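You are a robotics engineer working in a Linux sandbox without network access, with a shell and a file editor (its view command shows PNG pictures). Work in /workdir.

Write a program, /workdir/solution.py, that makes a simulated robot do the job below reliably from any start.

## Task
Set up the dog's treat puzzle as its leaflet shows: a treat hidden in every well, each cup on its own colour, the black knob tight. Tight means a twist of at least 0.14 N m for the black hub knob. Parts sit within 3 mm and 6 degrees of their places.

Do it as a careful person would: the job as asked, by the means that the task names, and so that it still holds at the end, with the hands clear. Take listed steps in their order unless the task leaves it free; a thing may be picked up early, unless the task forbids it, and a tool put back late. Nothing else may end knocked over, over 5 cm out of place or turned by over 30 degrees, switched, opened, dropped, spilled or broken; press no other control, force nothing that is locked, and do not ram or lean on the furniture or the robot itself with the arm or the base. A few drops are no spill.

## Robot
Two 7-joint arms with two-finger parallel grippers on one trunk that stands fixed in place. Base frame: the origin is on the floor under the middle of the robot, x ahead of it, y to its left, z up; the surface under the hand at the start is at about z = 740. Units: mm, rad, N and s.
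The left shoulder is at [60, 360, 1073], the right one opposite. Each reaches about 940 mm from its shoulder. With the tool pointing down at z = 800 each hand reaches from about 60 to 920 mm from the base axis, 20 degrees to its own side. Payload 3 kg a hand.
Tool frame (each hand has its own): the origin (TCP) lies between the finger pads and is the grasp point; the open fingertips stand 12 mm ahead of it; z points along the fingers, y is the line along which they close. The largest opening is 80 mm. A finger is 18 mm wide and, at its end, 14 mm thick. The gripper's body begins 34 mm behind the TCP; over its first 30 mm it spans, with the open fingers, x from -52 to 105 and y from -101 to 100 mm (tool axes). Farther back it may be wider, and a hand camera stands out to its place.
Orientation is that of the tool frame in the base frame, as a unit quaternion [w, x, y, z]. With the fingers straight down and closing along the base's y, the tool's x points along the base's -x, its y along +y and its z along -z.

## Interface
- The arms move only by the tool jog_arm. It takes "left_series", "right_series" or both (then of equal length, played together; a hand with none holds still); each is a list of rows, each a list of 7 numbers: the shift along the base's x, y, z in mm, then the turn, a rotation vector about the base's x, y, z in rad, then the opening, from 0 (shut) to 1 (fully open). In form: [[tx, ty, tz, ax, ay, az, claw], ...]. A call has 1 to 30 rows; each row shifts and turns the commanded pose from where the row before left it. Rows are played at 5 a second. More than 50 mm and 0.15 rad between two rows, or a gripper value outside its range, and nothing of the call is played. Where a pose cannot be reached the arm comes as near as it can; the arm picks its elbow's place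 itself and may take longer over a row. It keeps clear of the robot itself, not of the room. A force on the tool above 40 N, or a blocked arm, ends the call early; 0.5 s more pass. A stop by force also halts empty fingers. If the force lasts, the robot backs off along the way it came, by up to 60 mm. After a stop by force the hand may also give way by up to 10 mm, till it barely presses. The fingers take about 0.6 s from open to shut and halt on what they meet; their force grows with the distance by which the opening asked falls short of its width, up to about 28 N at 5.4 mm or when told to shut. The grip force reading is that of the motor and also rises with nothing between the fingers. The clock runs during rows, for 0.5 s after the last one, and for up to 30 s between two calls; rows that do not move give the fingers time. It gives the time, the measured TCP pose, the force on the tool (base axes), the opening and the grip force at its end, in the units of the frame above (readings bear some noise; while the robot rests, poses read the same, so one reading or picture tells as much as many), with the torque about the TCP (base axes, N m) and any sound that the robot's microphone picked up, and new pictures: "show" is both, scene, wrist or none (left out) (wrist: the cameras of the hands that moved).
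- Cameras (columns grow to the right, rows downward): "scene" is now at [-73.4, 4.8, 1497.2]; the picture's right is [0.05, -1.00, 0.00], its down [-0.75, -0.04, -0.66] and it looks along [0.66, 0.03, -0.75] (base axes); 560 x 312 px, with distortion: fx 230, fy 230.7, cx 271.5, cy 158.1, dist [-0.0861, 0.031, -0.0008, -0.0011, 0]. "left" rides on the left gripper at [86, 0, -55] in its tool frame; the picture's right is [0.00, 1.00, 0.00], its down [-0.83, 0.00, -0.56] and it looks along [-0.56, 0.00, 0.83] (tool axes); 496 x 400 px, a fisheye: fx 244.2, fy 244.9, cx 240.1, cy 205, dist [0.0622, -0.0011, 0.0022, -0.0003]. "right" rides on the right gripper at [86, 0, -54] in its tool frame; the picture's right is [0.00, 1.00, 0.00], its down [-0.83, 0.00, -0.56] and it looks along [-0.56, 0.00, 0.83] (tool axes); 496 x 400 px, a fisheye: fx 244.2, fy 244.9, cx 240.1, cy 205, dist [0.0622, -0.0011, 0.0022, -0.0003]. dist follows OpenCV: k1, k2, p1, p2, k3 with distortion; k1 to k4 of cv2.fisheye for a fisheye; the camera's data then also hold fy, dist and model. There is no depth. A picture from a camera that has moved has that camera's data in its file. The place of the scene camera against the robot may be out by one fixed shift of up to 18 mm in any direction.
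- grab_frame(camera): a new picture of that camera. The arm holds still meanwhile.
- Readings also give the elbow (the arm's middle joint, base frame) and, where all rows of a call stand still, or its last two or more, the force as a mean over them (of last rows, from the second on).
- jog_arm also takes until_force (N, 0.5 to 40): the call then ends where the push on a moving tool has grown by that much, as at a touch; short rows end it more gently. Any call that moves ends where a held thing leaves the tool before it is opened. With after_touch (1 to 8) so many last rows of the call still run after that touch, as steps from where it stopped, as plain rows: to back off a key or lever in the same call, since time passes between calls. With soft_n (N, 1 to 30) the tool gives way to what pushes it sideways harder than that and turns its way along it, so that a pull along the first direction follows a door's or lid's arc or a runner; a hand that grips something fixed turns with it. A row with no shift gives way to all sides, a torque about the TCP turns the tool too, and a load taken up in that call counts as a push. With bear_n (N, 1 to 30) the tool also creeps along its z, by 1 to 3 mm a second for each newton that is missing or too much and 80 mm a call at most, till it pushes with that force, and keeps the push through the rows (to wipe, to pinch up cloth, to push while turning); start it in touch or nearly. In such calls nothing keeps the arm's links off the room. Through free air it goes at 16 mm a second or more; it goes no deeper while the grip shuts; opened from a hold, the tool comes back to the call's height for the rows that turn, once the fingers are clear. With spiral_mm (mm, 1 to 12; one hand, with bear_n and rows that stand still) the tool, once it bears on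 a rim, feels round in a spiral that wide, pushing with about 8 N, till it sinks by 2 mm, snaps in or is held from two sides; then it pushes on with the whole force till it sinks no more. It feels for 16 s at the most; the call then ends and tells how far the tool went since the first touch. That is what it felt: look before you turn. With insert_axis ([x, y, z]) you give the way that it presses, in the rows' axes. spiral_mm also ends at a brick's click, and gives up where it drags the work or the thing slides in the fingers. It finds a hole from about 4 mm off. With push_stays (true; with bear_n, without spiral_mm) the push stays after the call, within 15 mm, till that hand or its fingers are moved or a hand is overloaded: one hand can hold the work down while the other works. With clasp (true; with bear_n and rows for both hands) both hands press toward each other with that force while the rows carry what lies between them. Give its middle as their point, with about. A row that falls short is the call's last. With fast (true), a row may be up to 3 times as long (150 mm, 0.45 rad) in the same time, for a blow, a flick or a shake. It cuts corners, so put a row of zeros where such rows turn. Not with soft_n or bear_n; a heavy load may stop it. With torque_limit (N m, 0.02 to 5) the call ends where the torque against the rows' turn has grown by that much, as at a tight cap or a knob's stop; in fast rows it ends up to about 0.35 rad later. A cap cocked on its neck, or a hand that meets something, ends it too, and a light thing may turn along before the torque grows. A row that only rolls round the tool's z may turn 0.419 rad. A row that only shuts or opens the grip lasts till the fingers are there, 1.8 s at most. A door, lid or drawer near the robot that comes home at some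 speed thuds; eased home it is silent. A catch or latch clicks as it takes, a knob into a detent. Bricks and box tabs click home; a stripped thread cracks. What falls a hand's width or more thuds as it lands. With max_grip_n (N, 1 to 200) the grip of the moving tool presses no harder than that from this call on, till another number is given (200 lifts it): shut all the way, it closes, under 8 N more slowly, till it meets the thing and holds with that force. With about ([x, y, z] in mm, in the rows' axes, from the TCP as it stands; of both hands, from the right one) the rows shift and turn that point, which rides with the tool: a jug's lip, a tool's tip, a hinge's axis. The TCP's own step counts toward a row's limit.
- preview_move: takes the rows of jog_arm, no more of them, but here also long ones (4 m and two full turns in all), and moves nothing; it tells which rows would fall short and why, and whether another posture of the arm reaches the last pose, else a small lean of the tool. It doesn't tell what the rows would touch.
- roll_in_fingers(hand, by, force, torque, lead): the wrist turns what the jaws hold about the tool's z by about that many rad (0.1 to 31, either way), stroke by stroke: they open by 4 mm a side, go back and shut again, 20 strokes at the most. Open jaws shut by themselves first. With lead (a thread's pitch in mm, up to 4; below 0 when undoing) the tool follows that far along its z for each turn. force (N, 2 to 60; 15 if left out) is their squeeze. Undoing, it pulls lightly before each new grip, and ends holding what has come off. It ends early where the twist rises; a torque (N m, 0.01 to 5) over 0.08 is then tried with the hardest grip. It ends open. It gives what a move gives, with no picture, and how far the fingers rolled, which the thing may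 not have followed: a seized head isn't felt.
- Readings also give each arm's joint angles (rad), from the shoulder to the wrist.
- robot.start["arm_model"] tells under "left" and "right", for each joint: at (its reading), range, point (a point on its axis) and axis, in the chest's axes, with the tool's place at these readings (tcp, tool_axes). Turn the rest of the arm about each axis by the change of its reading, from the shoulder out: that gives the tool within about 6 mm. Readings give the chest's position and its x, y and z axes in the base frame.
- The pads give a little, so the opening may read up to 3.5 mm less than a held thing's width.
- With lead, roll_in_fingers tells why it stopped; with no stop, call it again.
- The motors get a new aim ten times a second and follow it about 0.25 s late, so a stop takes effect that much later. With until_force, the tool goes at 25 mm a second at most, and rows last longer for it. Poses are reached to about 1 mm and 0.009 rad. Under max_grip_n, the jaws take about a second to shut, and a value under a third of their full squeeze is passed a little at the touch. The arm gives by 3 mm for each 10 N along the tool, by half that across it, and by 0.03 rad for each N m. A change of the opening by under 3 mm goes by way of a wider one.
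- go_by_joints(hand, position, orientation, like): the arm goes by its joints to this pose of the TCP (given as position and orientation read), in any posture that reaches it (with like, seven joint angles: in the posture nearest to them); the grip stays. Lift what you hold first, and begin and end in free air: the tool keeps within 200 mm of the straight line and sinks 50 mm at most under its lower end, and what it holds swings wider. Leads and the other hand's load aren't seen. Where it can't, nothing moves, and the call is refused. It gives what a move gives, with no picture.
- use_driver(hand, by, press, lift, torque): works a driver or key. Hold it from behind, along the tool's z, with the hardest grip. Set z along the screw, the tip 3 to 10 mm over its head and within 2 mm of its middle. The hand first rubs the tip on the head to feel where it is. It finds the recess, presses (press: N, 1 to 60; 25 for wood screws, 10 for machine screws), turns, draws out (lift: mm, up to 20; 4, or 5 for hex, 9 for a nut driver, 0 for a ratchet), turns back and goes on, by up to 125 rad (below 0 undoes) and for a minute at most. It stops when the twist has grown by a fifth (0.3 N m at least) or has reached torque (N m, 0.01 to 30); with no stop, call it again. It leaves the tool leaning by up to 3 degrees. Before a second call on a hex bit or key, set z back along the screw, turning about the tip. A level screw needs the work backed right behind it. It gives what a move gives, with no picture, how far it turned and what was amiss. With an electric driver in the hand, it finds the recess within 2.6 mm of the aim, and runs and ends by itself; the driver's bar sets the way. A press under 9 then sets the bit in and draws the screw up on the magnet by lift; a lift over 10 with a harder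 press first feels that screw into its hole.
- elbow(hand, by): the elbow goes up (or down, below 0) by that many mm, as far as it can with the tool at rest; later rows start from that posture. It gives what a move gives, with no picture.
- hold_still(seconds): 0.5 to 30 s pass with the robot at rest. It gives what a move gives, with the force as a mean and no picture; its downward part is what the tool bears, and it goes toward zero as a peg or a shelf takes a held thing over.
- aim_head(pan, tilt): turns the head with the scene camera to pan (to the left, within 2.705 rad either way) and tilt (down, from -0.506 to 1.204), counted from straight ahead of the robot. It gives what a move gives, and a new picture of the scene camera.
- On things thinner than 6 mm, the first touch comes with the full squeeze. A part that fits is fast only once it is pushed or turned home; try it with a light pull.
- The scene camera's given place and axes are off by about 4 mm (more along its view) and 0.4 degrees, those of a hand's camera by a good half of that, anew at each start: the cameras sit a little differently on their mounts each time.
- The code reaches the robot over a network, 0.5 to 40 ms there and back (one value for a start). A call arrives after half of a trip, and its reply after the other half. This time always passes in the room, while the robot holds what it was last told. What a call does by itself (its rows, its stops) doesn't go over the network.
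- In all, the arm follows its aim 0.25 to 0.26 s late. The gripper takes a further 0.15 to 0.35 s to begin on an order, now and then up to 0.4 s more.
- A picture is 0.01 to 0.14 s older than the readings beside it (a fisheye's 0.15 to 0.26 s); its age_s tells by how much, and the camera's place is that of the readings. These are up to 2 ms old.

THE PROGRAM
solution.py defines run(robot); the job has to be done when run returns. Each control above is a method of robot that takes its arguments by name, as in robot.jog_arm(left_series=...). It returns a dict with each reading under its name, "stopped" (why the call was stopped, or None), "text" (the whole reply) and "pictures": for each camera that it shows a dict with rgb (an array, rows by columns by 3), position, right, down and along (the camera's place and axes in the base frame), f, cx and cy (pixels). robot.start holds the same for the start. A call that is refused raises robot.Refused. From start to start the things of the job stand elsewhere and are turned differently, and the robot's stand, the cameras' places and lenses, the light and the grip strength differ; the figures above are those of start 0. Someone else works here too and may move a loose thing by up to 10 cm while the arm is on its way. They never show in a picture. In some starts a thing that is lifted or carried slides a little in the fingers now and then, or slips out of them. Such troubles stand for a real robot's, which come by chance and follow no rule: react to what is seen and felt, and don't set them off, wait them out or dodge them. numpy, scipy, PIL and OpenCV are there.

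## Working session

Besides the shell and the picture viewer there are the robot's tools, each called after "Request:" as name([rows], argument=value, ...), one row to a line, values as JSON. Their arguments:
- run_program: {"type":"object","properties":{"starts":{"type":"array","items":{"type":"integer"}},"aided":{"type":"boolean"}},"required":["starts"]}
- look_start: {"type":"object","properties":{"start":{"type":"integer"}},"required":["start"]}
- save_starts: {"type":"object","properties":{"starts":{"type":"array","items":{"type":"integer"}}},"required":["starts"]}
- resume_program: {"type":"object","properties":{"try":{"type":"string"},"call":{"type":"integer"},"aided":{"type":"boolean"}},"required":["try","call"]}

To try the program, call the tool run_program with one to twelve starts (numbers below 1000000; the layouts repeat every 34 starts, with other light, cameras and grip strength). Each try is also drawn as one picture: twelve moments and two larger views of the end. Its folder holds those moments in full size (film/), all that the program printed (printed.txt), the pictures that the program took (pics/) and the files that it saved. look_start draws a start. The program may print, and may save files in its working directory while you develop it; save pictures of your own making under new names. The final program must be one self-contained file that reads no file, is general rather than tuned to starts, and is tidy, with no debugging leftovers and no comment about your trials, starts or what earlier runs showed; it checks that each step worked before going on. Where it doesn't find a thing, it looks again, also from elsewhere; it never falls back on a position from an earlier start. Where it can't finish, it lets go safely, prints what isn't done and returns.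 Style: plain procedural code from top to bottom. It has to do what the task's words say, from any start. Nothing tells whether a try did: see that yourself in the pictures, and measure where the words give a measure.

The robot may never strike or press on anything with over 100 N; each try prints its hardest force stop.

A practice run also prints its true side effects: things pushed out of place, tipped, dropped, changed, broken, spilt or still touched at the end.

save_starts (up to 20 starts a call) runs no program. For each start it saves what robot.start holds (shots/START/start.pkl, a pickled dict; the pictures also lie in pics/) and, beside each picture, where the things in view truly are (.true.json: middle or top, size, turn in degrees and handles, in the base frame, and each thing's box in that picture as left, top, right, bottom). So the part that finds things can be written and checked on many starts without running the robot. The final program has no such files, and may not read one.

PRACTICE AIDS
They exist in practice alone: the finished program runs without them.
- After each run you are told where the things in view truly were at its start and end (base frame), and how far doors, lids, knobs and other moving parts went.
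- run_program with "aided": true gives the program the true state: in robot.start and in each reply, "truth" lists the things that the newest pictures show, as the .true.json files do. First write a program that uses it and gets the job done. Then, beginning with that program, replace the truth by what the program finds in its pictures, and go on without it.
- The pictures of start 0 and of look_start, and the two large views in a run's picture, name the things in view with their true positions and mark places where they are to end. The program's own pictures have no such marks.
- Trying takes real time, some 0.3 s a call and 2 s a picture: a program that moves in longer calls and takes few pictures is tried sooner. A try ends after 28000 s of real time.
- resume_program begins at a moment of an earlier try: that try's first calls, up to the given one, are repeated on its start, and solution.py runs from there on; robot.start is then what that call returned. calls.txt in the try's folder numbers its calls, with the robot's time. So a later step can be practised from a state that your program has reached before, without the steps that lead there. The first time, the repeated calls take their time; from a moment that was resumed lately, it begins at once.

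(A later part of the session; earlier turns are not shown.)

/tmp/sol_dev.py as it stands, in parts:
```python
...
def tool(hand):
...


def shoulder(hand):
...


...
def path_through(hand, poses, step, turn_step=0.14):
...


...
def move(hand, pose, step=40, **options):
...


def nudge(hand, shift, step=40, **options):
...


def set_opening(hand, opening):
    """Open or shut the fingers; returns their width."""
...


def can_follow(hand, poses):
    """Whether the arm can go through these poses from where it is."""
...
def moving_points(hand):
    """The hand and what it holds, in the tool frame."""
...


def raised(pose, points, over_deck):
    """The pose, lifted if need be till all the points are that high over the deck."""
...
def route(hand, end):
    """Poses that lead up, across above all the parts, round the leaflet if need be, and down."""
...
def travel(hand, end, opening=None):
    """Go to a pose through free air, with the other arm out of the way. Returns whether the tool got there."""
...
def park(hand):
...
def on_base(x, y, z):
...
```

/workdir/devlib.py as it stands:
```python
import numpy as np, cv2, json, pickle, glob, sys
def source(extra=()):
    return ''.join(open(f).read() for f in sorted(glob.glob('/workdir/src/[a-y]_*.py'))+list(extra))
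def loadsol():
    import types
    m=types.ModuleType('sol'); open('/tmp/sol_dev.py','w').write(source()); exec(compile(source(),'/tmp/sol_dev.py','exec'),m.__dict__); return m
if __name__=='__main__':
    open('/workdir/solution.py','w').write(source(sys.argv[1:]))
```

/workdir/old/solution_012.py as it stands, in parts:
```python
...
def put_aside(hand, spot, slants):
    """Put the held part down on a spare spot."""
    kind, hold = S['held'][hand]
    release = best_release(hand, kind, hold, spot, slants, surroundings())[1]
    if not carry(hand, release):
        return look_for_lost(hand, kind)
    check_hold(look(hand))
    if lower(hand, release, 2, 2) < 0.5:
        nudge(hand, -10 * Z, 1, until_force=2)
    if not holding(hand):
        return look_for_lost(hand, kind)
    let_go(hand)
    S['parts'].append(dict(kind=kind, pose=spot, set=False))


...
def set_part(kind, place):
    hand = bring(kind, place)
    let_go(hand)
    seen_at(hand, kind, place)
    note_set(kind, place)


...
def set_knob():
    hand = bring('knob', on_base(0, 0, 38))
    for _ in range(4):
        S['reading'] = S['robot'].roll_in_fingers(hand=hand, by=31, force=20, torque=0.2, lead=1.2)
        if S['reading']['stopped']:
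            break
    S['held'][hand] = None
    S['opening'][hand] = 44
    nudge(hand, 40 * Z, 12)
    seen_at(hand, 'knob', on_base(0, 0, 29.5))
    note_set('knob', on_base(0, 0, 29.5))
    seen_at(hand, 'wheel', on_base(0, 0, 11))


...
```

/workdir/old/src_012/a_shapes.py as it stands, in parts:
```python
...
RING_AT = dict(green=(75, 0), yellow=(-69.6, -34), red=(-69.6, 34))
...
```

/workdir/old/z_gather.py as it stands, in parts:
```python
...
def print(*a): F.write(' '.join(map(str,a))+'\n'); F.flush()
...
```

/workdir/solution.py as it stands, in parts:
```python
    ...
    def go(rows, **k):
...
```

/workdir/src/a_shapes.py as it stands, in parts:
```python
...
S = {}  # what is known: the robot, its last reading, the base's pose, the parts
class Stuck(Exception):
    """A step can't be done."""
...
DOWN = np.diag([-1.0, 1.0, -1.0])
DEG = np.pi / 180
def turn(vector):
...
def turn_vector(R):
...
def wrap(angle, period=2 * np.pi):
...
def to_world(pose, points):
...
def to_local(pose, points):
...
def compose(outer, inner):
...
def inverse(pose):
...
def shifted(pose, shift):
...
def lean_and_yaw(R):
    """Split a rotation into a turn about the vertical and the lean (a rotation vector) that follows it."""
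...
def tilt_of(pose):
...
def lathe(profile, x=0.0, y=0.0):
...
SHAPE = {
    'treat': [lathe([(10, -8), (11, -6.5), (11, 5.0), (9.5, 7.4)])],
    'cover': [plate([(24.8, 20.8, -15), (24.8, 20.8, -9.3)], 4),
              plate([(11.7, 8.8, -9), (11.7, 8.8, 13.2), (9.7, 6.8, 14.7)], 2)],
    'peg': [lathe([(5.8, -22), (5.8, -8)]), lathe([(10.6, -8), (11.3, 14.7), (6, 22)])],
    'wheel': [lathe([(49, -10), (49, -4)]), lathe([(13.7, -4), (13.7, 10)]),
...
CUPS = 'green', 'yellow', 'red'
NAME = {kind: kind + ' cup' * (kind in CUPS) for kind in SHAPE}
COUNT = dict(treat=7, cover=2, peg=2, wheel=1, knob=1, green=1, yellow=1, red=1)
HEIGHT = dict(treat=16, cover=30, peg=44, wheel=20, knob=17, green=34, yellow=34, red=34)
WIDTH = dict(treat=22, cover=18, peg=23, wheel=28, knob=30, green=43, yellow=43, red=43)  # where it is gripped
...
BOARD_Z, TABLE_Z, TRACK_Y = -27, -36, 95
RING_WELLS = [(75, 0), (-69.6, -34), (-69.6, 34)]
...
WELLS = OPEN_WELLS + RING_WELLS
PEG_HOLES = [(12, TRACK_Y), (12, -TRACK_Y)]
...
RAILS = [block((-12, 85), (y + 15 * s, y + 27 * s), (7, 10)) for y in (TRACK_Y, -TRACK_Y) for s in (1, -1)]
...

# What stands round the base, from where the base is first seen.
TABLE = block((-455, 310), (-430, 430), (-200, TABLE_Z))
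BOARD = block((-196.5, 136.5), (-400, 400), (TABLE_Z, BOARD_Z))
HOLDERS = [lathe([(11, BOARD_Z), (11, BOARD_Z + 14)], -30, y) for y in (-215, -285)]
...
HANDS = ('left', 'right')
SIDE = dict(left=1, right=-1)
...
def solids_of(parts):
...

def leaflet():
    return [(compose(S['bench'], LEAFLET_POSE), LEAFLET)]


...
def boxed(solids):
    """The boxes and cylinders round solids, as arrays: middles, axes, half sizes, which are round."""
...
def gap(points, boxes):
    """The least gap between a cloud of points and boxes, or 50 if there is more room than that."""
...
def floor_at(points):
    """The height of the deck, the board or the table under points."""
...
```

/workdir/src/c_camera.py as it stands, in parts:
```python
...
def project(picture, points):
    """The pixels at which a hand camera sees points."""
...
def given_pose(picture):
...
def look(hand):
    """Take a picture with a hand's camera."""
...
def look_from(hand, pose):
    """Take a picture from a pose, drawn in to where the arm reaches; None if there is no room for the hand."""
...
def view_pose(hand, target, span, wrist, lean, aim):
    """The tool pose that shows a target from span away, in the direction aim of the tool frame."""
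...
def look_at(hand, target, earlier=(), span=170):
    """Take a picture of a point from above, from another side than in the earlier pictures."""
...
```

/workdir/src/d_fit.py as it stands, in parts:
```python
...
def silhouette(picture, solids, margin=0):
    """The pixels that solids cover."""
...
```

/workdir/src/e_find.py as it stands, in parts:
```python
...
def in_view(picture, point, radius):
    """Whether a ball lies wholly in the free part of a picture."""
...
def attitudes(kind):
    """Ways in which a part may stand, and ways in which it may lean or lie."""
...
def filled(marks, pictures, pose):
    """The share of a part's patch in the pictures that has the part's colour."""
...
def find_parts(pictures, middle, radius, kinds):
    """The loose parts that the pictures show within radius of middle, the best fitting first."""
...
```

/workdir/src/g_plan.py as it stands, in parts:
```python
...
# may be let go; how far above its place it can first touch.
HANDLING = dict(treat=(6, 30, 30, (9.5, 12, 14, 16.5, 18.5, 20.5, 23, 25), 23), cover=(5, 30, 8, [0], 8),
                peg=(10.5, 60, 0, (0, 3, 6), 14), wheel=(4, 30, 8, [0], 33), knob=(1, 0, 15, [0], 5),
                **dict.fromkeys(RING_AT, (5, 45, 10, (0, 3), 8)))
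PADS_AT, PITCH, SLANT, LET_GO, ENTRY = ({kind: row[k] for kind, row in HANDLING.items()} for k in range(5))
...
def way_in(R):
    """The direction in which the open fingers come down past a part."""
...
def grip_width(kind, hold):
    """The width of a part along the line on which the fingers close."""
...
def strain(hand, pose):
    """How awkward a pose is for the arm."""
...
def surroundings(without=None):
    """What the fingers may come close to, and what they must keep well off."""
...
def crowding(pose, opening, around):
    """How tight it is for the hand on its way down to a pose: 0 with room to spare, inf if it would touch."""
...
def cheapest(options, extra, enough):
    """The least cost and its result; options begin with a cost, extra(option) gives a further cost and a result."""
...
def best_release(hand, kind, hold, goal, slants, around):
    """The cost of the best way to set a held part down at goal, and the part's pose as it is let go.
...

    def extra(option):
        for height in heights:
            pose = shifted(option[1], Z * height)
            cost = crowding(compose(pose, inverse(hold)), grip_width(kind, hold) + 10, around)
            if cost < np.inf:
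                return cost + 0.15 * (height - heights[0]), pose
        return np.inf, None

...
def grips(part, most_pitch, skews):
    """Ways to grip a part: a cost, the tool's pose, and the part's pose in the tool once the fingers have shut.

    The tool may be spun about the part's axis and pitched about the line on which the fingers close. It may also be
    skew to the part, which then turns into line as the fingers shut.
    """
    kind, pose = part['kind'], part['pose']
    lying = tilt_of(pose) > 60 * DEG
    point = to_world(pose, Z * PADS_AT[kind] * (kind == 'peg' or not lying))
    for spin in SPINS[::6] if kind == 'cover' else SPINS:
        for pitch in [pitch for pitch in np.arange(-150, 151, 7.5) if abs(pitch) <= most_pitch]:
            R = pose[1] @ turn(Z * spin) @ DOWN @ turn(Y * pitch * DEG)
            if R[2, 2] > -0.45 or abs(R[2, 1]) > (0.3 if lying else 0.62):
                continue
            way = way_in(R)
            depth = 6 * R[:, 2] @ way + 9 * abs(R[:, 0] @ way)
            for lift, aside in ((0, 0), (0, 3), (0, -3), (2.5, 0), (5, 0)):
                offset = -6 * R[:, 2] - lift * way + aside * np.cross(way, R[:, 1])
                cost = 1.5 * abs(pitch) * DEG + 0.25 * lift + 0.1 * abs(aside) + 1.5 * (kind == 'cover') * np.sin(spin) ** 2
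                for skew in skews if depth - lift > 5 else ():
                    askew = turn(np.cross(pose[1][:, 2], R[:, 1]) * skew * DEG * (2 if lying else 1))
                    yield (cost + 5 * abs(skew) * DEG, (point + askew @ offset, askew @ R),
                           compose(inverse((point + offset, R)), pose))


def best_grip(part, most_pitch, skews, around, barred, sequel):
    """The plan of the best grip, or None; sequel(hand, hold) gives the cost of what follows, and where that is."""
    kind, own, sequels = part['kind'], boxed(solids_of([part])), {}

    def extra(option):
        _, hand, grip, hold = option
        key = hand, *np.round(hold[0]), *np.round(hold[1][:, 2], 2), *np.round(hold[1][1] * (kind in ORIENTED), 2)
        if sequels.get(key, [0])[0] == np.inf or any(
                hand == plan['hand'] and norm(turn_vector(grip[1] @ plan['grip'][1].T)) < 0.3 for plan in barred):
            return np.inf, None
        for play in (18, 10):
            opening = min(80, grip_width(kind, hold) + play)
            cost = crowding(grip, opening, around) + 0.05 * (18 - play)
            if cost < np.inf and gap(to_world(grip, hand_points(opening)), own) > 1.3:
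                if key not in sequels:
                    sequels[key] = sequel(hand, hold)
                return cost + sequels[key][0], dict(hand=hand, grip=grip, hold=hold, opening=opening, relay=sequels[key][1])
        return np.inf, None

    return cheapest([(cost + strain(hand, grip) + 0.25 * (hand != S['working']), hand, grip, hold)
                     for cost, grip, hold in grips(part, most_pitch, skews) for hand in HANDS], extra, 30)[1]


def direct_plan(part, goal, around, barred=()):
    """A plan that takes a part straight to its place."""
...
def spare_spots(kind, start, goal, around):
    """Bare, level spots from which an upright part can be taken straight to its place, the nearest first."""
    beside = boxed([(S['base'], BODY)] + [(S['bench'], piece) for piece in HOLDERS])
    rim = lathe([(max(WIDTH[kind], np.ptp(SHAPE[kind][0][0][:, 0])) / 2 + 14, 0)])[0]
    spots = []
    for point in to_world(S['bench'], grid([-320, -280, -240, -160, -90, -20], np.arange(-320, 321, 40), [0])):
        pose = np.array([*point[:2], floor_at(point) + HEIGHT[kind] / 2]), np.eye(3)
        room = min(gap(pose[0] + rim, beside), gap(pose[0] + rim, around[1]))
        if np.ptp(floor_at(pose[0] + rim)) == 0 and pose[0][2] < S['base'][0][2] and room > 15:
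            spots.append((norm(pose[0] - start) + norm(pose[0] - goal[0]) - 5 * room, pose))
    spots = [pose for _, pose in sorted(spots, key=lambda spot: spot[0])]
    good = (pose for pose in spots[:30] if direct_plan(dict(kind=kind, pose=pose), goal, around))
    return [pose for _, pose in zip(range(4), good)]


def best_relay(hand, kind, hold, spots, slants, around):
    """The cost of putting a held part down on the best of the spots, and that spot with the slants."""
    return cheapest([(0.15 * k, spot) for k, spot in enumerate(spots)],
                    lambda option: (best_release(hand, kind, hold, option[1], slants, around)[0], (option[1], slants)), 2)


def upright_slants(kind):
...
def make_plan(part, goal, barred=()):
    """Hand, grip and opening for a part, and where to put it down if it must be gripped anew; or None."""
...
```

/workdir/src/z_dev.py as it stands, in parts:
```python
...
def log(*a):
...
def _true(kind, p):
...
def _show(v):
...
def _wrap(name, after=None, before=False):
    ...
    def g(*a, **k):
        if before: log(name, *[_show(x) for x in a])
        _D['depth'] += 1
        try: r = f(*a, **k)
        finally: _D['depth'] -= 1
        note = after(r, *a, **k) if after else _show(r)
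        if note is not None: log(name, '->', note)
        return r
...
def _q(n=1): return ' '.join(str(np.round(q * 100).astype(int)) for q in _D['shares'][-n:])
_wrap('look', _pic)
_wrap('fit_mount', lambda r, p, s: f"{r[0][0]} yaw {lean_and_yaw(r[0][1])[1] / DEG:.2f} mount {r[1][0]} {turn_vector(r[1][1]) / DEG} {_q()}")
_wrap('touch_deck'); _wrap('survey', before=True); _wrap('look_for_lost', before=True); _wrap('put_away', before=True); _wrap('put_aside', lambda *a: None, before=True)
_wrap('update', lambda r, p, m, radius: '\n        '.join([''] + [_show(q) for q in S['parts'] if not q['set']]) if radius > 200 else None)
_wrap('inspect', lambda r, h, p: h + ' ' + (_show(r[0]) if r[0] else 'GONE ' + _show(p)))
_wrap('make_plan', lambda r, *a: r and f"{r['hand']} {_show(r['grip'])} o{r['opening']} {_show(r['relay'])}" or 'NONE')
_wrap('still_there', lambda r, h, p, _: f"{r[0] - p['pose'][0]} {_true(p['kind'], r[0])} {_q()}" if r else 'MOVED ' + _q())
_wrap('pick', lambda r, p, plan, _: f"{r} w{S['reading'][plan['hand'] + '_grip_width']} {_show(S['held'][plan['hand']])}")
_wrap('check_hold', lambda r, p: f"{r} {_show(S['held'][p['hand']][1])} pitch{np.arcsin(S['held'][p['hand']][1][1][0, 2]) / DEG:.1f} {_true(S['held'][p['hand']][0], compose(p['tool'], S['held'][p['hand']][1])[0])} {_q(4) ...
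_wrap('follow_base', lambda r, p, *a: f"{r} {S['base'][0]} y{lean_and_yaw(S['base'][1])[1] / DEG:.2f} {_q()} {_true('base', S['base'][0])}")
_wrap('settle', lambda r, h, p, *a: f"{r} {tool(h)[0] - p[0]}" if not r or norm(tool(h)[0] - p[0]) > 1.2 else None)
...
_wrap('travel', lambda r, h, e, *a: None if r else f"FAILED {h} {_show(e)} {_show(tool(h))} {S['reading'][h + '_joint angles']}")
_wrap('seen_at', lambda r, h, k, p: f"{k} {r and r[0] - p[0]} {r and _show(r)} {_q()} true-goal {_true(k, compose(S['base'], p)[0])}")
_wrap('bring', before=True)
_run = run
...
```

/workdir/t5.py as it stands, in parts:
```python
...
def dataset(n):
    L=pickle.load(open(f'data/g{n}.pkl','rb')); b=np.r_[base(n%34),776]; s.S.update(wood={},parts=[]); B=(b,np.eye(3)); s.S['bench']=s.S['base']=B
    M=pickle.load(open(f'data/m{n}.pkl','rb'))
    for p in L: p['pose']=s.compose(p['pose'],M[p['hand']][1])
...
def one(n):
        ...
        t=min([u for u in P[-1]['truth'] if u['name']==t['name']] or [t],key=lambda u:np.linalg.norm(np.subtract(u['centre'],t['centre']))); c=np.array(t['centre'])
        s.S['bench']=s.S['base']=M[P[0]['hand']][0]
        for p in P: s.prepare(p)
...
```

```bash
cd /workdir; cat > src/f_survey.py <<'E'


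# ---------------------------------------------------------------- the base and the survey

# Views of the base: the wrist's turn in degrees, the tool's lean, the distance, where in the picture.
BASE_VIEWS = ((45, 0, 260, 0.45), (100, 0, 190, 0.6), (20, 0.4, 210, 0.4), (-20, 0, 180, 0.5), (-80, 0, 190, 0.6),
              (-130, 0.3, 200, 0.5))
# Places over a hand's half of the table, for the first survey and for the next.
TABLE_VIEWS = ((30, 200), (-140, 200), (-310, 200)), ((-20, 310), (-30, 70), (-220, 50), (-240, 310))


def base_from_above(picture):
    """The rough pose of the base: the blue patch of its size on a map of the deck's plane."""
    cell, corner = 3, np.array([250, -600, S['deck']])
    cells = corner + cell * np.stack([*np.mgrid[:270, :400], np.zeros((270, 400))], -1)
    if picture['model'] == 'fisheye':
        pixels = project(dict(picture, pose=given_pose(picture)), cells)
    else:
        lens = np.array([[picture['f'], 0, picture['cx']], [0, picture['fy'], picture['cy']], [0, 0, 1]])
        q = to_local(given_pose(picture), cells).reshape(-1, 3)
        pixels = cv2.projectPoints(q, np.zeros(3), np.zeros(3), lens, np.array(picture['dist']))[0].reshape(270, 400, 2)
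    rgb = cv2.remap(picture['rgb'], pixels.astype(np.float32), None, cv2.INTER_LINEAR).astype(float) + 8
    blue = (rgb[..., 2] > 1.6 * rgb[..., 0]) & (rgb[..., 1] > rgb[..., 0]) & (rgb[..., 2] > 1.15 * rgb[..., 1])
    blue = cv2.morphologyEx(blue.astype(np.uint8), cv2.MORPH_OPEN, np.ones((2, 2)))
    blue = cv2.morphologyEx(blue, cv2.MORPH_CLOSE, np.ones((7, 7)))
    for contour in cv2.findContours(blue, cv2.RETR_EXTERNAL, cv2.CHAIN_APPROX_SIMPLE)[0]:
        middle, sides, angle = cv2.minAreaRect(contour[:, 0, ::-1].astype(np.float32) * cell)
        if abs(min(sides) - 205) < 30 and abs(max(sides) - 252) < 30:
            return corner + [*middle, 0], turn(Z * wrap(angle * DEG, np.pi / 2))
    return None


def find_base(pictures):
    """The rough pose of the base, from these pictures or else from new ones of the head's camera."""
    for pose in filter(None, map(base_from_above, pictures)):
        return pose
    if S['working']:
        park(S['working'])
    for pan, tilt in ((0, 0.85), (0.3, 0.7), (-0.3, 0.7), (0, 1.1), (0, 0.55)):
        pose = base_from_above(S['robot'].aim_head(pan=pan, tilt=tilt)['pictures']['scene'])
        if pose:
            return pose
    raise Stuck('the base is not to be seen')


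def views_of_base(hand):
    poses = [view_pose(hand, S['base'][0], span, wrist * SIDE[hand] * DEG, lean, (-aim, 0, 1))
             for wrist, lean, span, aim in BASE_VIEWS]
    return [picture for picture in (look_from(hand, pose) for pose in poses) if picture]


def views_of_table(hand):
    """Pictures of a hand's half of the table, from other places than at the last survey."""
    corner, pictures = to_world(S['bench'], [170, 330 * SIDE[hand], -20]), []
    for _ in range(2):
        pictures += filter(None, [look_at(hand, corner, pictures, 230 - 30 * (S['surveys'] % 3))])
    for x, y in TABLE_VIEWS[S['surveys'] % 2]:
        pictures += filter(None, [look_from(hand, (to_world(S['bench'], [x, y * SIDE[hand], 200]), DOWN))])
    return pictures


def fit_mount(pictures, height_spread):
    """Fit the base's pose and a camera's mounting together. Returns the mounting's correction."""
    spread = [20, 20, height_spread, FIXED, FIXED, 0.1]
    rough = fit(pictures, BASE_MARKS, S['base'], spread, (12, 8, 5))[0]
    pose, shares, mount = fit(pictures, BASE_MARKS, rough, spread, (8, 5, 3, 2, 2), mount_spread=[3] * 3 + [0.006] * 3)
    if len(pictures) < 3 or np.percentile(shares, 25) < 0.5:
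        raise Stuck("the base's outline doesn't fit the pictures")
    S['base'] = pose
    if norm(pose[0] - S['bench'][0]) < 28:
        S['bench'] = pose
    return mount


def touch_deck(hand):
    """The height of the deck, felt with shut fingers on a bare spot."""
    spot = to_world(S['base'], [-35, 45 * SIDE[hand], 22]), S['base'][1] @ DOWN
    touched = travel(hand, spot, 0) and not nudge(hand, -16 * Z, 0.8, until_force=2)
    height = tool(hand)[0][2] - 12.4
    nudge(hand, 20 * Z)
    if not touched or abs(height - S['base'][0][2]) > 3.5:
        raise Stuck('the deck is not where the pictures show it')
    return height


def ring_of(colour, pictures):
    """Where on the base the ring of this colour is."""
    def share(at):
        top = to_world(S['base'], lathe([(16, 6)], *at)[0])
        return sum(cv2.remap(cue(picture, colour), project(picture, top)[None].astype(np.float32), None, 1).sum()
                   for picture in pictures)

    return max(RING_WELLS, key=share)


def calibrate():
    """Measure the base, its rings and the mounting of both hand cameras. Returns pictures of the whole table."""
    hands = sorted(HANDS, key=lambda hand: SIDE[hand] * S['base'][0][1])
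    S['working'], of_base, of_table, mounts = hands[1], {}, {}, {}
    for hand in hands:
        of_base[hand] = views_of_base(hand)
        fit_mount(of_base[hand], 8)
        of_table[hand] = views_of_table(hand)
    S['deck'] = touch_deck(hands[1])
    S['base'] = np.array([*S['base'][0][:2], S['deck']]), S['base'][1]
    for hand in hands:
        mounts[hand] = fit_mount(of_base[hand] + of_table[hand][-3:-1], FIXED)
        for picture in of_base[hand] + of_table[hand]:
            picture['pose'] = compose(picture['pose'], mounts[hand])
    rings = {colour: ring_of(colour, of_base['left'] + of_base['right']) for colour in CUPS}
    if len(set(rings.values())) < len(CUPS):
        raise Stuck("the rings' colours can't be told apart")
    S.update(mount=mounts, rings=rings)
    return of_table['left'] + of_table['right']


def get_bearings():
    """Find the base, calibrate on it and find the parts."""
    S['bench'] = S['base'] = find_base([S['reading']['pictures'][name] for name in ('left', 'right', 'scene')])
    for tries_left in (2, 1, 0):
        try:
            return update(calibrate(), S['bench'][0], np.inf)
        except Stuck:
            if not tries_left:
                raise
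            S['base'] = find_base([])


def move_base(pose):
    """Note the base's new pose; the parts that are set go with it."""
    for part in S['parts']:
        if part['place']:
            part['pose'] = compose(pose, compose(inverse(S['base']), part['pose']))
    S['base'] = pose


def follow_base(pictures, reaches=(5, 3, 2, 2), least=0.5):
    """Correct the pose of the base, which stands loose. Returns whether it is about where it was."""
    views = []
    for picture in pictures:
        held = S['held'][picture['hand']]
        things = S['parts'] + ([dict(kind=held[0], pose=compose(picture['tool'], held[1]))] if held else [])
        views.append(dict(picture, hidden=silhouette(picture, solids_of(things), 3)))
    pose, shares, _ = fit(views, BASE_MARKS, S['base'], [reaches[0]] * 2 + [FIXED] * 3 + [reaches[0] / 200], reaches)
    fits = len(pictures) > 0 and shares.mean() > least
    if fits:
        move_base(pose)
    return fits


def locate_base(hand):
    """Find the base afresh, wherever it has been moved."""
    pictures = two_views(hand, S['base'][0], 240)
    if not follow_base(pictures, (12, 8, 5, 3, 2, 2)):
        move_base(find_base(pictures))
        if not follow_base(two_views(hand, S['base'][0], 240), (16, 12, 8, 5, 3, 2, 2), 0.4):
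            raise Stuck("the base's outline doesn't fit the pictures")


def loose(kind):
    return [part for part in S['parts'] if part['kind'] == kind and not part['place']]


def wanted(kind):
    """How many parts of a kind are not yet set."""
    return COUNT[kind] - sum(1 for part in S['parts'] if part['kind'] == kind and part['place'])


def forget(part):
    S['parts'] = [other for other in S['parts'] if other is not part]


def update(pictures, middle, radius):
    """Bring what is known of the loose parts round a point up to date."""
    found = find_parts(pictures, middle, radius, [kind for kind in SHAPE if wanted(kind)])
    taken = boxed(solids_of(found) + leaflet())
    for part in [part for part in S['parts'] if not part['place']]:
        at = part['pose'][0]
        views = [picture for picture in pictures if in_view(picture, at, WIDTH[part['kind']] / 2)
                 and norm(picture['pose'][0] - at) < 400]
        if gap(at[None], taken) < 5 or len(views) > 1 and filled(MARKS[part['kind']], views, part['pose']) < 0.2:
            forget(part)
    for part in found:
        if len(loose(part['kind'])) < wanted(part['kind']) or part['score'] > 1.65:
            S['parts'].append(part)


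def survey():
    """Look over the whole table again."""
    S['surveys'] += 1
    hands = sorted(HANDS, key=lambda hand: hand != S['working'])
    update([picture for hand in hands for picture in views_of_table(hand)], S['bench'][0], np.inf)


def nearest_hand(point):
    """The hand to look at a point with."""
    return min(HANDS, key=lambda hand: norm(point - shoulder(hand)) - 100 * (hand == S['working']))


def two_views(hand, point, span=170):
    pictures = []
    for _ in range(2):
        pictures += filter(None, [look_at(hand, point, pictures, span)])
    return pictures


def inspect(hand, part):
    """Measure a part and its neighbours from two sides. Returns the part as it is now, and the pictures."""
    point, pictures = part['pose'][0], two_views(hand, part['pose'][0])
    for _ in range(3):
        update(pictures[-2:], point, 125)
        there = [other for other in loose(part['kind']) if norm(other['pose'][0] - point) < 20]
        if not there:
            return None, pictures
        if there[0]['sure'] and there[0] is not part:
            return there[0], pictures[-2:]
        pictures += filter(None, [look_at(hand, point, pictures)])
    forget(there[0])
    return None, pictures
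E
cat > src/h_handle.py <<'E'


# ---------------------------------------------------------------- picking up and setting down

def settle(hand, pose, tolerance=0.6):
    """Correct the last bit of the tool's error. Returns whether it touched nothing."""
    for _ in range(5):
        here = tool(hand)
        if norm(pose[0] - here[0]) < tolerance:
            break
        nearer = here[0] + 0.8 * (pose[0] - here[0]), turn(0.6 * turn_vector(pose[1] @ here[1].T)) @ here[1]
        if not play(hand, [here, nearer], rest=1, until_force=4):
            return False
    return True


def holding(hand):
    return S['reading'][hand + '_grip_width'] > 0.5 * grip_width(*S['held'][hand])


def let_go(hand):
    """Open the fingers a little and draw them up from the part."""
    set_opening(hand, min(80, S['reading'][hand + '_grip_width'] + 12))
    S['held'][hand] = None
    nudge(hand, -45 * way_in(tool(hand)[1]), 12)


def still_there(hand, part, pictures):
    """The part's pose, made finer with a picture from just over it; None if it has been moved."""
    marks, pictures = MARKS[part['kind']], pictures + [look(hand)]
    spread = [2, 2, 0.5, FIXED, FIXED, 0.03 if part['kind'] in ORIENTED else FIXED]
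    pose, shares, _ = fit(pictures, marks, part['pose'], spread, (4, 3, 2))
    there = shares[-1] > 0.3 and filled(marks, pictures[-1:], pose) > 0.4 and norm(pose[0] - part['pose'][0]) < 4
    return pose if there else None


def pick(part, plan, pictures):
    """Grip a part as planned and lift it. Returns whether the hand holds it."""
    hand, kind, way = plan['hand'], part['kind'], way_in(plan['grip'][1])
    if not travel(hand, shifted(plan['grip'], -way * (HEIGHT[kind] / 2 + 28)), plan['opening']):
        return False
    pose = still_there(hand, part, pictures)
    if pose is None:
        return False
    grip = compose(pose, compose(inverse(part['pose']), plan['grip']))
    over = shifted(grip, -way * (HEIGHT[kind] / 2 + 11 - PADS_AT[kind]))
    if move(hand, over, 5, until_force=4) and settle(hand, over, 1) and move(hand, grip, 3, until_force=3):
        settle(hand, grip, 0.8)
    if norm(tool(hand)[0] - grip[0]) < 3:
        miss = to_local(grip, tool(hand)[0]) * [1, 0, 1]
        width = set_opening(hand, 0)
        if -7 < width - grip_width(kind, plan['hold']) < 3:
            S['held'][hand] = kind, shifted(plan['hold'], -miss)
            if nudge(hand, 20 * Z, 4, until_force=5) or not holding(hand):
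                forget(part)
                return True
            S['held'][hand] = None
    set_opening(hand, plan['opening'])
    nudge(hand, -45 * way, 12)
    return False


def check_hold(picture):
    """Measure how the part sits in the fingers, in which it may have slid."""
    hand = picture['hand']
    kind, hold = S['held'][hand]
    pose, axes = compose(picture['tool'], hold), picture['tool'][1]
    kept, shares, _ = fit([picture], MARKS[kind], pose, [0.6, 0.6, 0.6, 0.01, 0.02, 0.01], (3, 2, 2), axes)
    tries = [fit([picture], MARKS[kind], shifted(pose, -Z * sag), [1.5, 0.6, 5, 0.01, 0.1, 0.01], (9, 6, 4, 2, 2), axes)
             for sag in (0, 5, 10)]
    slid, better, _ = max(tries, key=lambda found: found[1][0])
    S['held'][hand] = kind, compose(inverse(picture['tool']), slid if better[0] > shares[0] + 0.12 else kept)


def look_for_lost(hand):
    """Look round for a part that has slipped out of the fingers."""
    under = tool(hand)[0]
    under[2] = floor_at(under)
    S['held'][hand] = None
    update(two_views(hand, under, 230), under, 220)


def carry(hand, release):
    """Carry the held part to over its pose of release. Returns whether it got there."""
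    over = raised(compose(release, inverse(S['held'][hand][1])), moving_points(hand), 47)
    return holding(hand) and travel(hand, over) and holding(hand)


def height_over(hand, release):
    return (compose(tool(hand), S['held'][hand][1])[0] - release[0])[2]


def lower(hand, release, entry, force):
    """Lower the held part to its pose of release, gently from where it can first touch. Returns how high it stays."""
    over = shifted(compose(release, inverse(S['held'][hand][1])), Z * (entry + 4))
    if move(hand, over, 5, until_force=5) and settle(hand, over):
        nudge(hand, -Z * (height_over(hand, release) + 1.5), 1.5, until_force=force)
    return height_over(hand, release)


def insert(hand, release, entry):
    """Lower the held part into its place, feeling for it if it meets a rim. Returns whether it is in."""
    high = lower(hand, release, entry, 4)
    if high > 2.5 and holding(hand):
        high = lower(hand, release, high - 1, 4)
    if high > 2.5 and holding(hand):
        play(hand, [tool(hand)], rest=3, bear_n=5, spiral_mm=2.5, insert_axis=[0, 0, -1])
    return holding(hand) and height_over(hand, release) < 2.5


def put_aside(hand, spot, slants):
    """Put the held part down on a spare spot."""
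    kind, hold = S['held'][hand]
    release = best_release(hand, kind, hold, spot, slants, surroundings())[1]
    if release and carry(hand, release):
        check_hold(look(hand))
        if -1 < lower(hand, release, 2, 2) > 0 or not holding(hand):
            pass
        elif not S['reading']['stopped']:
            nudge(hand, -10 * Z, 1, until_force=2)
        if holding(hand):
            let_go(hand)
            S['parts'].append(dict(kind=kind, pose=spot, place=None, sure=False))


def put_away(hand, goal):
    """Put down a held part that can't be set in as it is held."""
    kind, hold = S['held'][hand]
    around = surroundings()
    spots = spare_spots(kind, tool(hand)[0], goal, around)
    relay = (best_relay(hand, kind, hold, spots, upright_slants(kind), around)[1]
             or best_relay(hand, kind, hold, spots, [-90, -45, 45, 90], around)[1])
    if relay:
        put_aside(hand, *relay)


def set_in(hand, place):
    """Bring the held part to its place on the base, without letting go. Returns whether it is there."""
    kind = S['held'][hand][0]
    for attempt in range(3):
        goal = on_base(place)
        release = best_release(hand, kind, S['held'][hand][1], goal, None, surroundings())[1]
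        if release is None or not carry(hand, release):
            break
        release = compose(inverse(goal), release)
        picture = look(hand)
        check_hold(picture)
        if attempt or not follow_base([picture]):
            locate_base(hand)
            if not carry(hand, compose(on_base(place), release)):
                break
        if insert(hand, compose(on_base(place), release), max(0, ENTRY[kind] - release[0][2])):
            return True
    return False
E
python3 - <<'E'
p='/workdir/src/h_handle.py'; t=open(p).read()
t=t.replace("""        if -1 < lower(hand, release, 2, 2) > 0 or not holding(hand):
            pass
        elif not S['reading']['stopped']:
""","""        lower(hand, release, 2, 2)
        if not S['reading']['stopped']:
""")
open(p,'w').write(t)
p='/workdir/src/a_shapes.py'; t=open(p).read()
t=t.replace('''def leaflet():''','''def on_base(place):
    return to_world(S['base'], place), S['base'][1]


def leaflet():''')
open(p,'w').write(t)
p='/workdir/src/g_plan.py'; t=open(p).read()
t=t.replace("""HANDLING = dict(treat=(6, 30, 30, (9.5, 12, 14, 16.5, 18.5, 20.5, 23, 25), 23), cover=(5, 30, 8, [0], 8),
                peg=(10.5, 60, 0, (0, 3, 6), 14), wheel=(4, 30, 8, [0], 33), knob=(1, 0, 15, [0], 5),
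                **dict.fromkeys(RING_AT, (5, 45, 10, (0, 3), 8)))""",
"""HANDLING = dict(treat=(6, 30, 30, (10.5, 12, 14, 16.5, 18.5, 20.5, 23, 25), 23), cover=(5, 30, 8, [0], 7),
                peg=(11.5, 60, 0, (0, 3, 6), 16), wheel=(4, 30, 8, [0], 32), knob=(1, 0, 15, [0], 4),
                **dict.fromkeys(CUPS, (5, 45, 10, (0, 3), 7)))""")
t=t.replace("""                cost = 1.5 * abs(pitch) * DEG + 0.25 * lift + 0.1 * abs(aside) + 1.5 * (kind == 'cover') * np.sin(spin) ** 2
""","""                cost = 1.5 * (abs(pitch) * DEG + (kind == 'cover') * np.sin(spin) ** 2) + 0.25 * lift + 0.1 * abs(aside)
""")
t=t.replace("""        if sequels.get(key, [0])[0] == np.inf or any(
                hand == plan['hand'] and norm(turn_vector(grip[1] @ plan['grip'][1].T)) < 0.3 for plan in barred):
            return np.inf, None
        for play in (18, 10):
            opening = min(80, grip_width(kind, hold) + play)
            cost = crowding(grip, opening, around) + 0.05 * (18 - play)
""","""        if sequels.get(key, [0])[0] == np.inf or any(alike(plan, hand, grip) for plan in barred):
            return np.inf, None
        for slack in (18, 10):
            opening = min(80, grip_width(kind, hold) + slack)
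            cost = crowding(grip, opening, around) + 0.05 * (18 - slack)
""")
t=t.replace("""                return cost + sequels[key][0], dict(hand=hand, grip=grip, hold=hold, opening=opening, relay=sequels[key][1])
""","""                further, relay = sequels[key]
                return cost + further, dict(hand=hand, grip=grip, hold=hold, opening=opening, relay=relay)
""")
t=t.replace('''def best_grip(''','''def alike(plan, hand, grip):
    """Whether a grip is much the same as that of a plan."""
    offset, R = compose(inverse(grip), plan['grip'])
    return hand == plan['hand'] and norm(offset) < 15 and norm(turn_vector(R)) < 0.3


def best_grip(''')
t=t.replace("""    return cheapest([(0.15 * k, spot) for k, spot in enumerate(spots)],
                    lambda option: (best_release(hand, kind, hold, option[1], slants, around)[0], (option[1], slants)), 2)
""","""    def extra(option):
        return best_release(hand, kind, hold, option[1], slants, around)[0], (option[1], slants)

    return cheapest([(0.15 * k, spot) for k, spot in enumerate(spots)], extra, 2)
""")
t=t.replace("    rim = lathe([(max(","    ring = lathe([(max(").replace("pose[0] + rim","pose[0] + ring")
open(p,'w').write(t)
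E
cat > src/i_steps.py <<'E'


# ---------------------------------------------------------------- the leaflet's steps

PLACES = dict(treat=[(*at, -9) for at in WELLS], cover=[(50, y, 15) for y in (TRACK_Y, -TRACK_Y)],
              peg=[(*at, 6) for at in PEG_HOLES], wheel=[(0, 0, 10)], knob=[(0, 0, 30)])
SET_DOWN = dict(cover=-100 * X, knob=7 * Z)  # from its place, where a part is set down to be slid or screwed home
SEATED = dict(MARKS, treat=[('treat', [lathe([(10, 6.5)])], 1)], peg=[('grey', SHAPE['peg'][1:], 1)])  # what shows
KNOB_TORQUE = 0.2


def open_places(kind):
    """The places on the base that still want a part of this kind."""
    places = [(*S['rings'][kind], 17)] if kind in CUPS else PLACES[kind]
    return [place for place in places if place not in [part['place'] for part in S['parts']]]


def choose(kind, goal):
    """The loose part to take next and the hand for it: one that can go straight to its place if there is one."""
    parts = sorted(loose(kind), key=lambda part: norm(part['pose'][0] - goal[0]))
    for planner in (lambda part: direct_plan(part, goal, surroundings(part)), lambda part: make_plan(part, goal)):
        for part in parts:
            plan = planner(part)
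            if plan:
                return part, plan['hand']
    return parts[0], nearest_hand(parts[0]['pose'][0])


def fetch(kind, goal, barred):
    """Pick up a loose part, by another grip than those that have failed. Returns the plan if a hand holds it."""
    part, hand = choose(kind, goal)
    part, pictures = inspect(hand, part)
    while part:
        plan = make_plan(part, goal, barred)
        if not plan:
            barred.clear()
            break
        if can_follow(plan['hand'], route(plan['hand'], plan['grip'])):
            if pick(part, plan, pictures):
                return plan
            part = None
        barred.append(plan)
    return None


def bring(kind, place, barred):
    """Try once to bring a part to this place. Returns the hand that still holds it there, if any."""
    plan = fetch(kind, on_base(place), barred)
    if not plan:
        return None
    hand = plan['hand']
    if plan['relay']:
        put_aside(hand, *plan['relay'])
    elif set_in(hand, place):
        return hand
    if S['held'][hand] and holding(hand):
        barred.append(plan)
        put_away(hand, on_base(place))
    if S['held'][hand] and holding(hand):
        raise Stuck(f'there is no spot to put the {NAME[kind]} down')
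    if S['held'][hand]:
        look_for_lost(hand)
    return None


def slide_home(hand, place):
    """Push a cover from behind its handle, with shut fingers, along its track to the stop."""
    def behind(x, aside, height=28):
        return on_base((x - 20.5, place[1] + aside, height))[0], S['base'][1] @ DOWN

    x = place[0] + SET_DOWN['cover'][0]
    travel(hand, behind(x - 10, 0, 58), 0)
    for aside in (0, 4, -4):
        if move(hand, behind(x - 10, aside), 5, until_force=3) and settle(hand, behind(x - 10, aside)):
            if x > place[0] - 8 or move(hand, behind(place[0] - 8, aside), 5, until_force=3):
                nudge(hand, S['base'][1] @ X * 12, 0.8, until_force=2)
        x = to_local(S['base'], tool(hand)[0])[0] + 20.5
        nudge(hand, S['base'][1] @ X * -6)
        if x > place[0] - 2:
            break


def screw_home(hand):
    """Turn the knob on till it is tight. Returns whether it got tight."""
    for _ in range(6):
        S['reading'] = S['robot'].roll_in_fingers(hand=hand, by=31, force=20, torque=KNOB_TORQUE, lead=1.2)
        if S['reading']['stopped']:
            break
    tight = 'rose to the torque' in S['reading']['text']
    S['held'][hand] = None
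    set_opening(hand, WIDTH['knob'] + 16)
    nudge(hand, 40 * Z, 12)
    return tight


def turn_wheel(wheel, yaw):
    """Take one fin of the wheel between the fingers and lead it back from this yaw."""
    def at_fin(yaw, side, way):
        R = wheel['pose'][1] @ turn(Z * yaw)
        return wheel['pose'][0] + R @ [0, 38.5 * side, 11], R @ turn(Z * way * np.pi / 2) @ DOWN

    around, options = surroundings(wheel), []
    for hand in HANDS:
        for fin in ((1, 1), (1, -1), (-1, 1), (-1, -1)):
            poses = [at_fin(yaw * share, *fin) for share in (1, 0.67, 0.33, 0)]
            options.append((sum(strain(hand, pose) + crowding(pose, 22, around) for pose in poses), hand, poses))
    cost, hand, poses = min(options, key=lambda option: option[0] + (option[1] != S['working']))
    if cost < np.inf and travel(hand, shifted(poses[0], 40 * Z), 22):
        if move(hand, poses[0], 4, until_force=3) and play(hand, path_through(hand, poses[1:], 3), until_force=4):
            settle(hand, poses[-1])
            set_opening(hand, 9)
            set_opening(hand, 22)
        nudge(hand, 40 * Z, 12)


def offset_of(part, pictures):
    """The pose of a set part against its place, as the pictures show it; None if they show no such part there."""
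    kind, goal = part['kind'], part['pose']
    above = solids_of([other for other in S['parts'] if other['place'] and other['place'][2] > part['place'][2]])
    above += [(S['base'], rail) for rail in RAILS if kind in ('treat', 'cover', 'peg')]
    views = [dict(picture, hidden=silhouette(picture, above, 2)) for picture in pictures]
    spread = [4, 4, 4, 0.05, 0.05, 0.4 if kind in ORIENTED else FIXED]
    starts = attitudes(kind)[0] if kind == 'wheel' else [np.eye(3)]
    pose, shares, _ = max((fit(views, SEATED[kind], (goal[0], goal[1] @ R), spread, (7, 5, 3, 2, 2)) for R in starts),
                          key=lambda found: found[1].mean())
    if len(views) > 1 and shares.mean() > 0.4 and filled(SEATED[kind], views, pose) > 0.4:
        return compose(inverse(goal), pose)
    return None


def check(kind, place):
    """Look whether a part sits in this place and note it as set if so. A wheel that stands turned is put right."""
    part, pictures = dict(kind=kind, pose=on_base(place), place=place), []
    S['parts'].append(part)
    for _ in range(3):
        hand = nearest_hand(part['pose'][0])
        for _ in range(1 if pictures else 2):
            pictures += filter(None, [look_at(hand, part['pose'][0], pictures, 150)])
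        if not follow_base(pictures[-2:]):
            before = part['pose'][0]
            locate_base(hand)
            if norm(part['pose'][0] - before) > 2:
                pictures = two_views(hand, part['pose'][0], 150)
        offset = offset_of(part, pictures[-2:])
        if offset and np.abs(offset[0]).max() < (4.5 if kind == 'treat' else 2.5) and tilt_of(offset) < 5 * DEG:
            yaw = wrap(lean_and_yaw(offset[1])[1], np.pi)
            if kind != 'wheel' or abs(yaw) < 3 * DEG:
                return True
            turn_wheel(part, yaw)
            pictures = []
    forget(part)
    update(pictures[-2:], part['pose'][0], 125)
    return False


def search(kind):
    """Look for parts that have gone missing: over the table, and in the places into which they may have fallen."""
    survey()
    for place in open_places(kind):
        if len(loose(kind)) < wanted(kind):
            check(kind, place)


def set_all(kind):
    """Do one step of the leaflet: fill every place for this kind of part."""
    barred, missed = [], 0
    for _ in range(10 + 3 * wanted(kind)):
        if wanted(kind) - len(loose(kind)) > missed or wanted(kind) and not loose(kind):
            search(kind)
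        missed = max(0, wanted(kind) - len(loose(kind)))
        if not wanted(kind):
            return
        place = open_places(kind)[0]
        hand = loose(kind) and bring(kind, np.add(place, SET_DOWN.get(kind, 0)), barred)
        if not hand:
            continue
        if kind == 'knob':
            S['tight'] = screw_home(hand)
        else:
            let_go(hand)
        if kind == 'cover':
            slide_home(hand, place)
        check(kind, place)
    if wanted(kind):
        raise Stuck(f"a {NAME[kind]} couldn't be brought to its place")


def check_again():
    """Look once more at the parts that a later step may have disturbed."""
    for part in [part for part in S['parts'] if part['place'] and part['kind'] in ('wheel', *CUPS)]:
        forget(part)
        check(part['kind'], part['place'])


def clear_hands():
    """Put down what is still held, and take the hands out of the way."""
    for hand in HANDS:
        if S['held'][hand]:
            nudge(hand, Z * (S['deck'] + TABLE_Z + 12 - tool(hand)[0][2]), 3, until_force=3)
            let_go(hand)
    if S['working']:
        park(S['working'])


def run(robot):
    S.update(robot=robot, reading=robot.start, working=None, parts=[], surveys=0, wood={}, tight=False,
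             deck=TABLE_HEIGHT - TABLE_Z, opening=dict.fromkeys(HANDS, 80), held=dict.fromkeys(HANDS),
             mount=dict.fromkeys(HANDS, (np.zeros(3), np.eye(3))))
    try:
        get_bearings()
        for kind in SHAPE:
            set_all(kind)
        check_again()
        for kind in SHAPE:
            set_all(kind)
    except (Stuck, robot.Refused) as trouble:
        print(f'Stopped: {trouble}.')
    clear_hands()
    undone = [f'{wanted(kind)} x {NAME[kind]} not in place' for kind in SHAPE if wanted(kind)]
    undone += [] if S['tight'] else ['the knob not tight']
    print('Not done: ' + ', '.join(undone) + '.' if undone else 'The puzzle is set up.')
E
python3 - <<'E'
p='/workdir/src/a_shapes.py'; t=open(p).read()
t=t.replace("""# What stands round the base, from where the base is first seen.
""","""# What stands round the base, from where the base is first seen.
TABLE_HEIGHT = 740  # over the floor, roughly
""")
open(p,'w').write(t)
E
awk 'length>120{print FILENAME": "FNR": "length}' src/[a-y]*.py
```

```text
(no output)
```

```bash
cd /workdir; export OMP_NUM_THREADS=1; python3 - <<'E'
def sub(f,*pairs):
    p='src/'+f; t=open(p).read()
    for a,b in pairs:
        assert t.count(a)==1,(f,a,t.count(a)); t=t.replace(a,b)
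    open(p,'w').write(t)
sub('i_steps.py',
("""    for _ in range(6):
        S['reading'] = S['robot'].roll_in_fingers(hand=hand, by=31, force=20, torque=KNOB_TORQUE, lead=1.2)
        if S['reading']['stopped']:
            break
    tight = 'rose to the torque' in S['reading']['text']
""","""    for _ in range(6):
        S['reading'] = S['robot'].roll_in_fingers(hand=hand, by=31, force=20, torque=KNOB_TORQUE, lead=1.2)
        tight = 'rose to the torque' in S['reading']['text']
        if tight or 'hold nothing' in S['reading']['text']:
            break
"""),
("""    survey()
    for place in open_places(kind):
        if len(loose(kind)) < wanted(kind):
            check(kind, place)
""","""    for _ in range(4):
        survey()
        for place in open_places(kind):
            if len(loose(kind)) < wanted(kind):
                check(kind, place)
        if loose(kind) or not wanted(kind):
            return
    raise Stuck(f'no {NAME[kind]} is to be found')
"""),("hand = loose(kind) and bring(","hand = bring("))
sub('h_handle.py',("until_force=5) or not holding","until_force=8) or not holding"))
sub('z_dev.py',
("""_wrap('fit_mount', lambda r, p, s: f"{r[0][0]} yaw {lean_and_yaw(r[0][1])[1] / DEG:.2f} mount {r[1][0]} {turn_vector(r[1][1]) / DEG} {_q()}")""",
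"""_wrap('fit_mount', lambda r, p, s: f"{S['base'][0]} yaw {lean_and_yaw(S['base'][1])[1] / DEG:.2f} mount {r[0]} {turn_vector(r[1]) / DEG} {_q()}")"""),
("if not q['set']]) if radius > 200","if not q['place']]) if radius > 200"),
("""lambda r, p: f"{r} {_show(S['held']""","""lambda r, p: f"{_show(S['held']"""),
("""_wrap('seen_at', lambda r, h, k, p: f"{k} {r and r[0] - p[0]} {r and _show(r)} {_q()} true-goal {_true(k, compose(S['base'], p)[0])}")
_wrap('bring', before=True)""",
"""_wrap('offset_of', lambda r, p, _: f"{p['kind']} {r and _show(r)} {_q()} fill{_D.get('fill', 0):.2f} goal-true {_true(p['kind'], p['pose'][0])}")
_wrap('filled', lambda r, *a: _D.update(fill=r))
_wrap('bring', lambda *a: None, before=lambda k, p, b: f"{k} {p} barred {len(b)}")
_wrap('check', lambda r, k, p: None if r else f'NOT SET {k} {p}')
_wrap('insert', lambda r, *a: None if r else 'INSERT FAILED')
for _n in ('locate_base', 'search', 'clear_hands', 'check_again'): _wrap(_n, lambda *a: None, before=True)
_wrap('turn_wheel', lambda *a: None, before=lambda w, y: f'{y / DEG:.1f}')
_wrap('ring_of', lambda r, c, p: f'{c} {r}'); _wrap('screw_home')"""),
("        if before: log(name, *[_show(x) for x in a])","        if before: log(name, *([before(*a)] if callable(before) else [_show(x) for x in a]))"),
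("""{_q()} {_true('base', S['base'][0])}")""","""{_q()}")"""),
("""f"{r[0] - p['pose'][0]} {_true(p['kind'], r[0])} {_q()}" if r else 'MOVED ' + _q())""","""f"{r[0] - p['pose'][0]} {_true(p['kind'], r[0])} {_q()} fill{_D.get('fill', 0):.2f}" if r else 'MOVED ' + _q())"""),
)
E
sed -i "s/s.S.update(wood={},parts=\[\])/s.S.update(wood={},parts=[],deck=776)/; s/s.S\['bench'\]=s.S\['base'\]=M\[P\[0\]\['hand'\]\]\[0\]/s.S['bench']=s.S['base']=s.shifted(M[P[0]['hand']][0],s.Z)/" t5.py; time python3 t5.py | cut -c1-150
```

```text
70 red [539. -17. 766.] [-0.   1.5 -1. ] tilt 0 0 dy 0 q 0.69 0.90
77 cover [537. 278. 760.] [-0.3 -0.4  1.1] tilt 10 7 dy 1 q 0.58 1.00
82 cover [503. 322. 762.] [ 1.3 -0.6  1.7] tilt 17 14 dy 2 q 0.68 0.96
82 green [ 910. -262.  757.] [-2.1 -5.1 -0.5] tilt 0 0 dy 0 q 0.65 0.93
82 peg [ 871. -210.  751.] [ 1.3 -0.9  0.6] tilt 87 93 dy 0 q 0.84 0.90
95 treat [498. 142. 751.] [1.1 1.  0.7] tilt 90 84 dy 0 q 0.95 0.80
100 treat [500.  67. 752.] [-0.3 -1.3 -1.8] tilt 34 35 dy 0 q 0.92 0.83
100 cover [635. 217. 764.] [-0.5 -1.  -2.1] tilt 0 0 dy 0 q 0.85 0.96
100 cover [635. 297. 764.] [-0.4 -1.3 -2.1] tilt 0 0 dy 0 q 0.90 0.99
100 wheel [760. 252. 759.] [-0.7 -0.7 -2.1] tilt 0 0 dy 0 q 0.79 0.87
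100 red [427. -46. 757.] [-1.5 -0.4 -1.6] tilt 0 0 dy 0 q 0.88 0.88
100 treat [500. -37. 752.] [-1.8 -0.1 -1.5] tilt 34 33 dy 0 q 0.84 0.80
('cover', False) 16 [-0.3   0.09 -0.1   0.    0.01  0.85  0.98] [0.38 0.63 0.86 0.   0.23] [0.66 0.94]
('cover', True) 8 [ 0.55 -0.49  0.04 -0.09  0.67  0.72  0.98] [0.49 0.83 0.85 1.43 0.83] [0.58 0.96]
('knob', False) 8 [0.15 0.49 0.49 0.   0.   0.93 0.86] [0.69 0.42 0.97 0.   0.  ] [0.85 0.7 ]
('knob', True) 4 [1.   0.17 0.7  0.37 0.   0.91 0.85] [0.39 0.65 1.26 1.   0.  ] [0.86 0.77]
('peg', False) 21 [ 0.18 -0.12  0.11  0.    0.    0.85  0.88] [0.71 0.75 1.   0.25 0.  ] [0.63 0.6 ]
('peg', True) 3 [-0.09  1.62  0.62 -0.24  0.    0.84  0.9 ] [0.7  1.24 0.37 3.55 0.  ] [0.79 0.85]
('rg', False) 21 [-0.01 -0.2   0.11  0.    0.    0.87  0.92] [0.72 1.2  0.95 0.   0.  ] [0.65 0.78]
('rg', True) 3 [-0.4   0.63  0.51 -2.62  0.    0.85  0.96] [0.89 0.31 0.42 1.44 0.  ] [0.82 0.9 ]
('treat', False) 36 [-0.   -0.    0.    0.    0.    0.96  0.85] [0.55 0.45 0.8  0.   0.  ] [0.79 0.76]
('treat', True) 11 [-0.08  0.12  0.04 -0.97  0.    0.9   0.84] [0.74 0.58 1.08 1.87 0.  ] [0.83 0.8 ]
('wheel', False) 11 [ 0.14 -0.07 -0.11  0.   -0.02  0.75  0.87] [0.5  0.57 0.82 0.   0.37] [0.65 0.85]
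('wheel', True) 1 [-0.73 -1.02 -0.12  0.1  -0.74  0.84  0.88] [0. 0. 0. 0. 0.] [0.84 0.88]
('yellow', False) 10 [ 0.24  0.22 -0.04  0.    0.    0.81  0.95] [0.65 0.78 0.89 0.   0.  ] [0.63 0.79]
('yellow', True) 2 [ 0.4  -0.45  0.94 -0.5   0.    0.8   0.89] [0.07 0.53 0.87 0.15 0.  ] [0.8  0.88]
64.46805191040039
real	1m5.458s
user	1m59.709s
sys	0m2.384s
```

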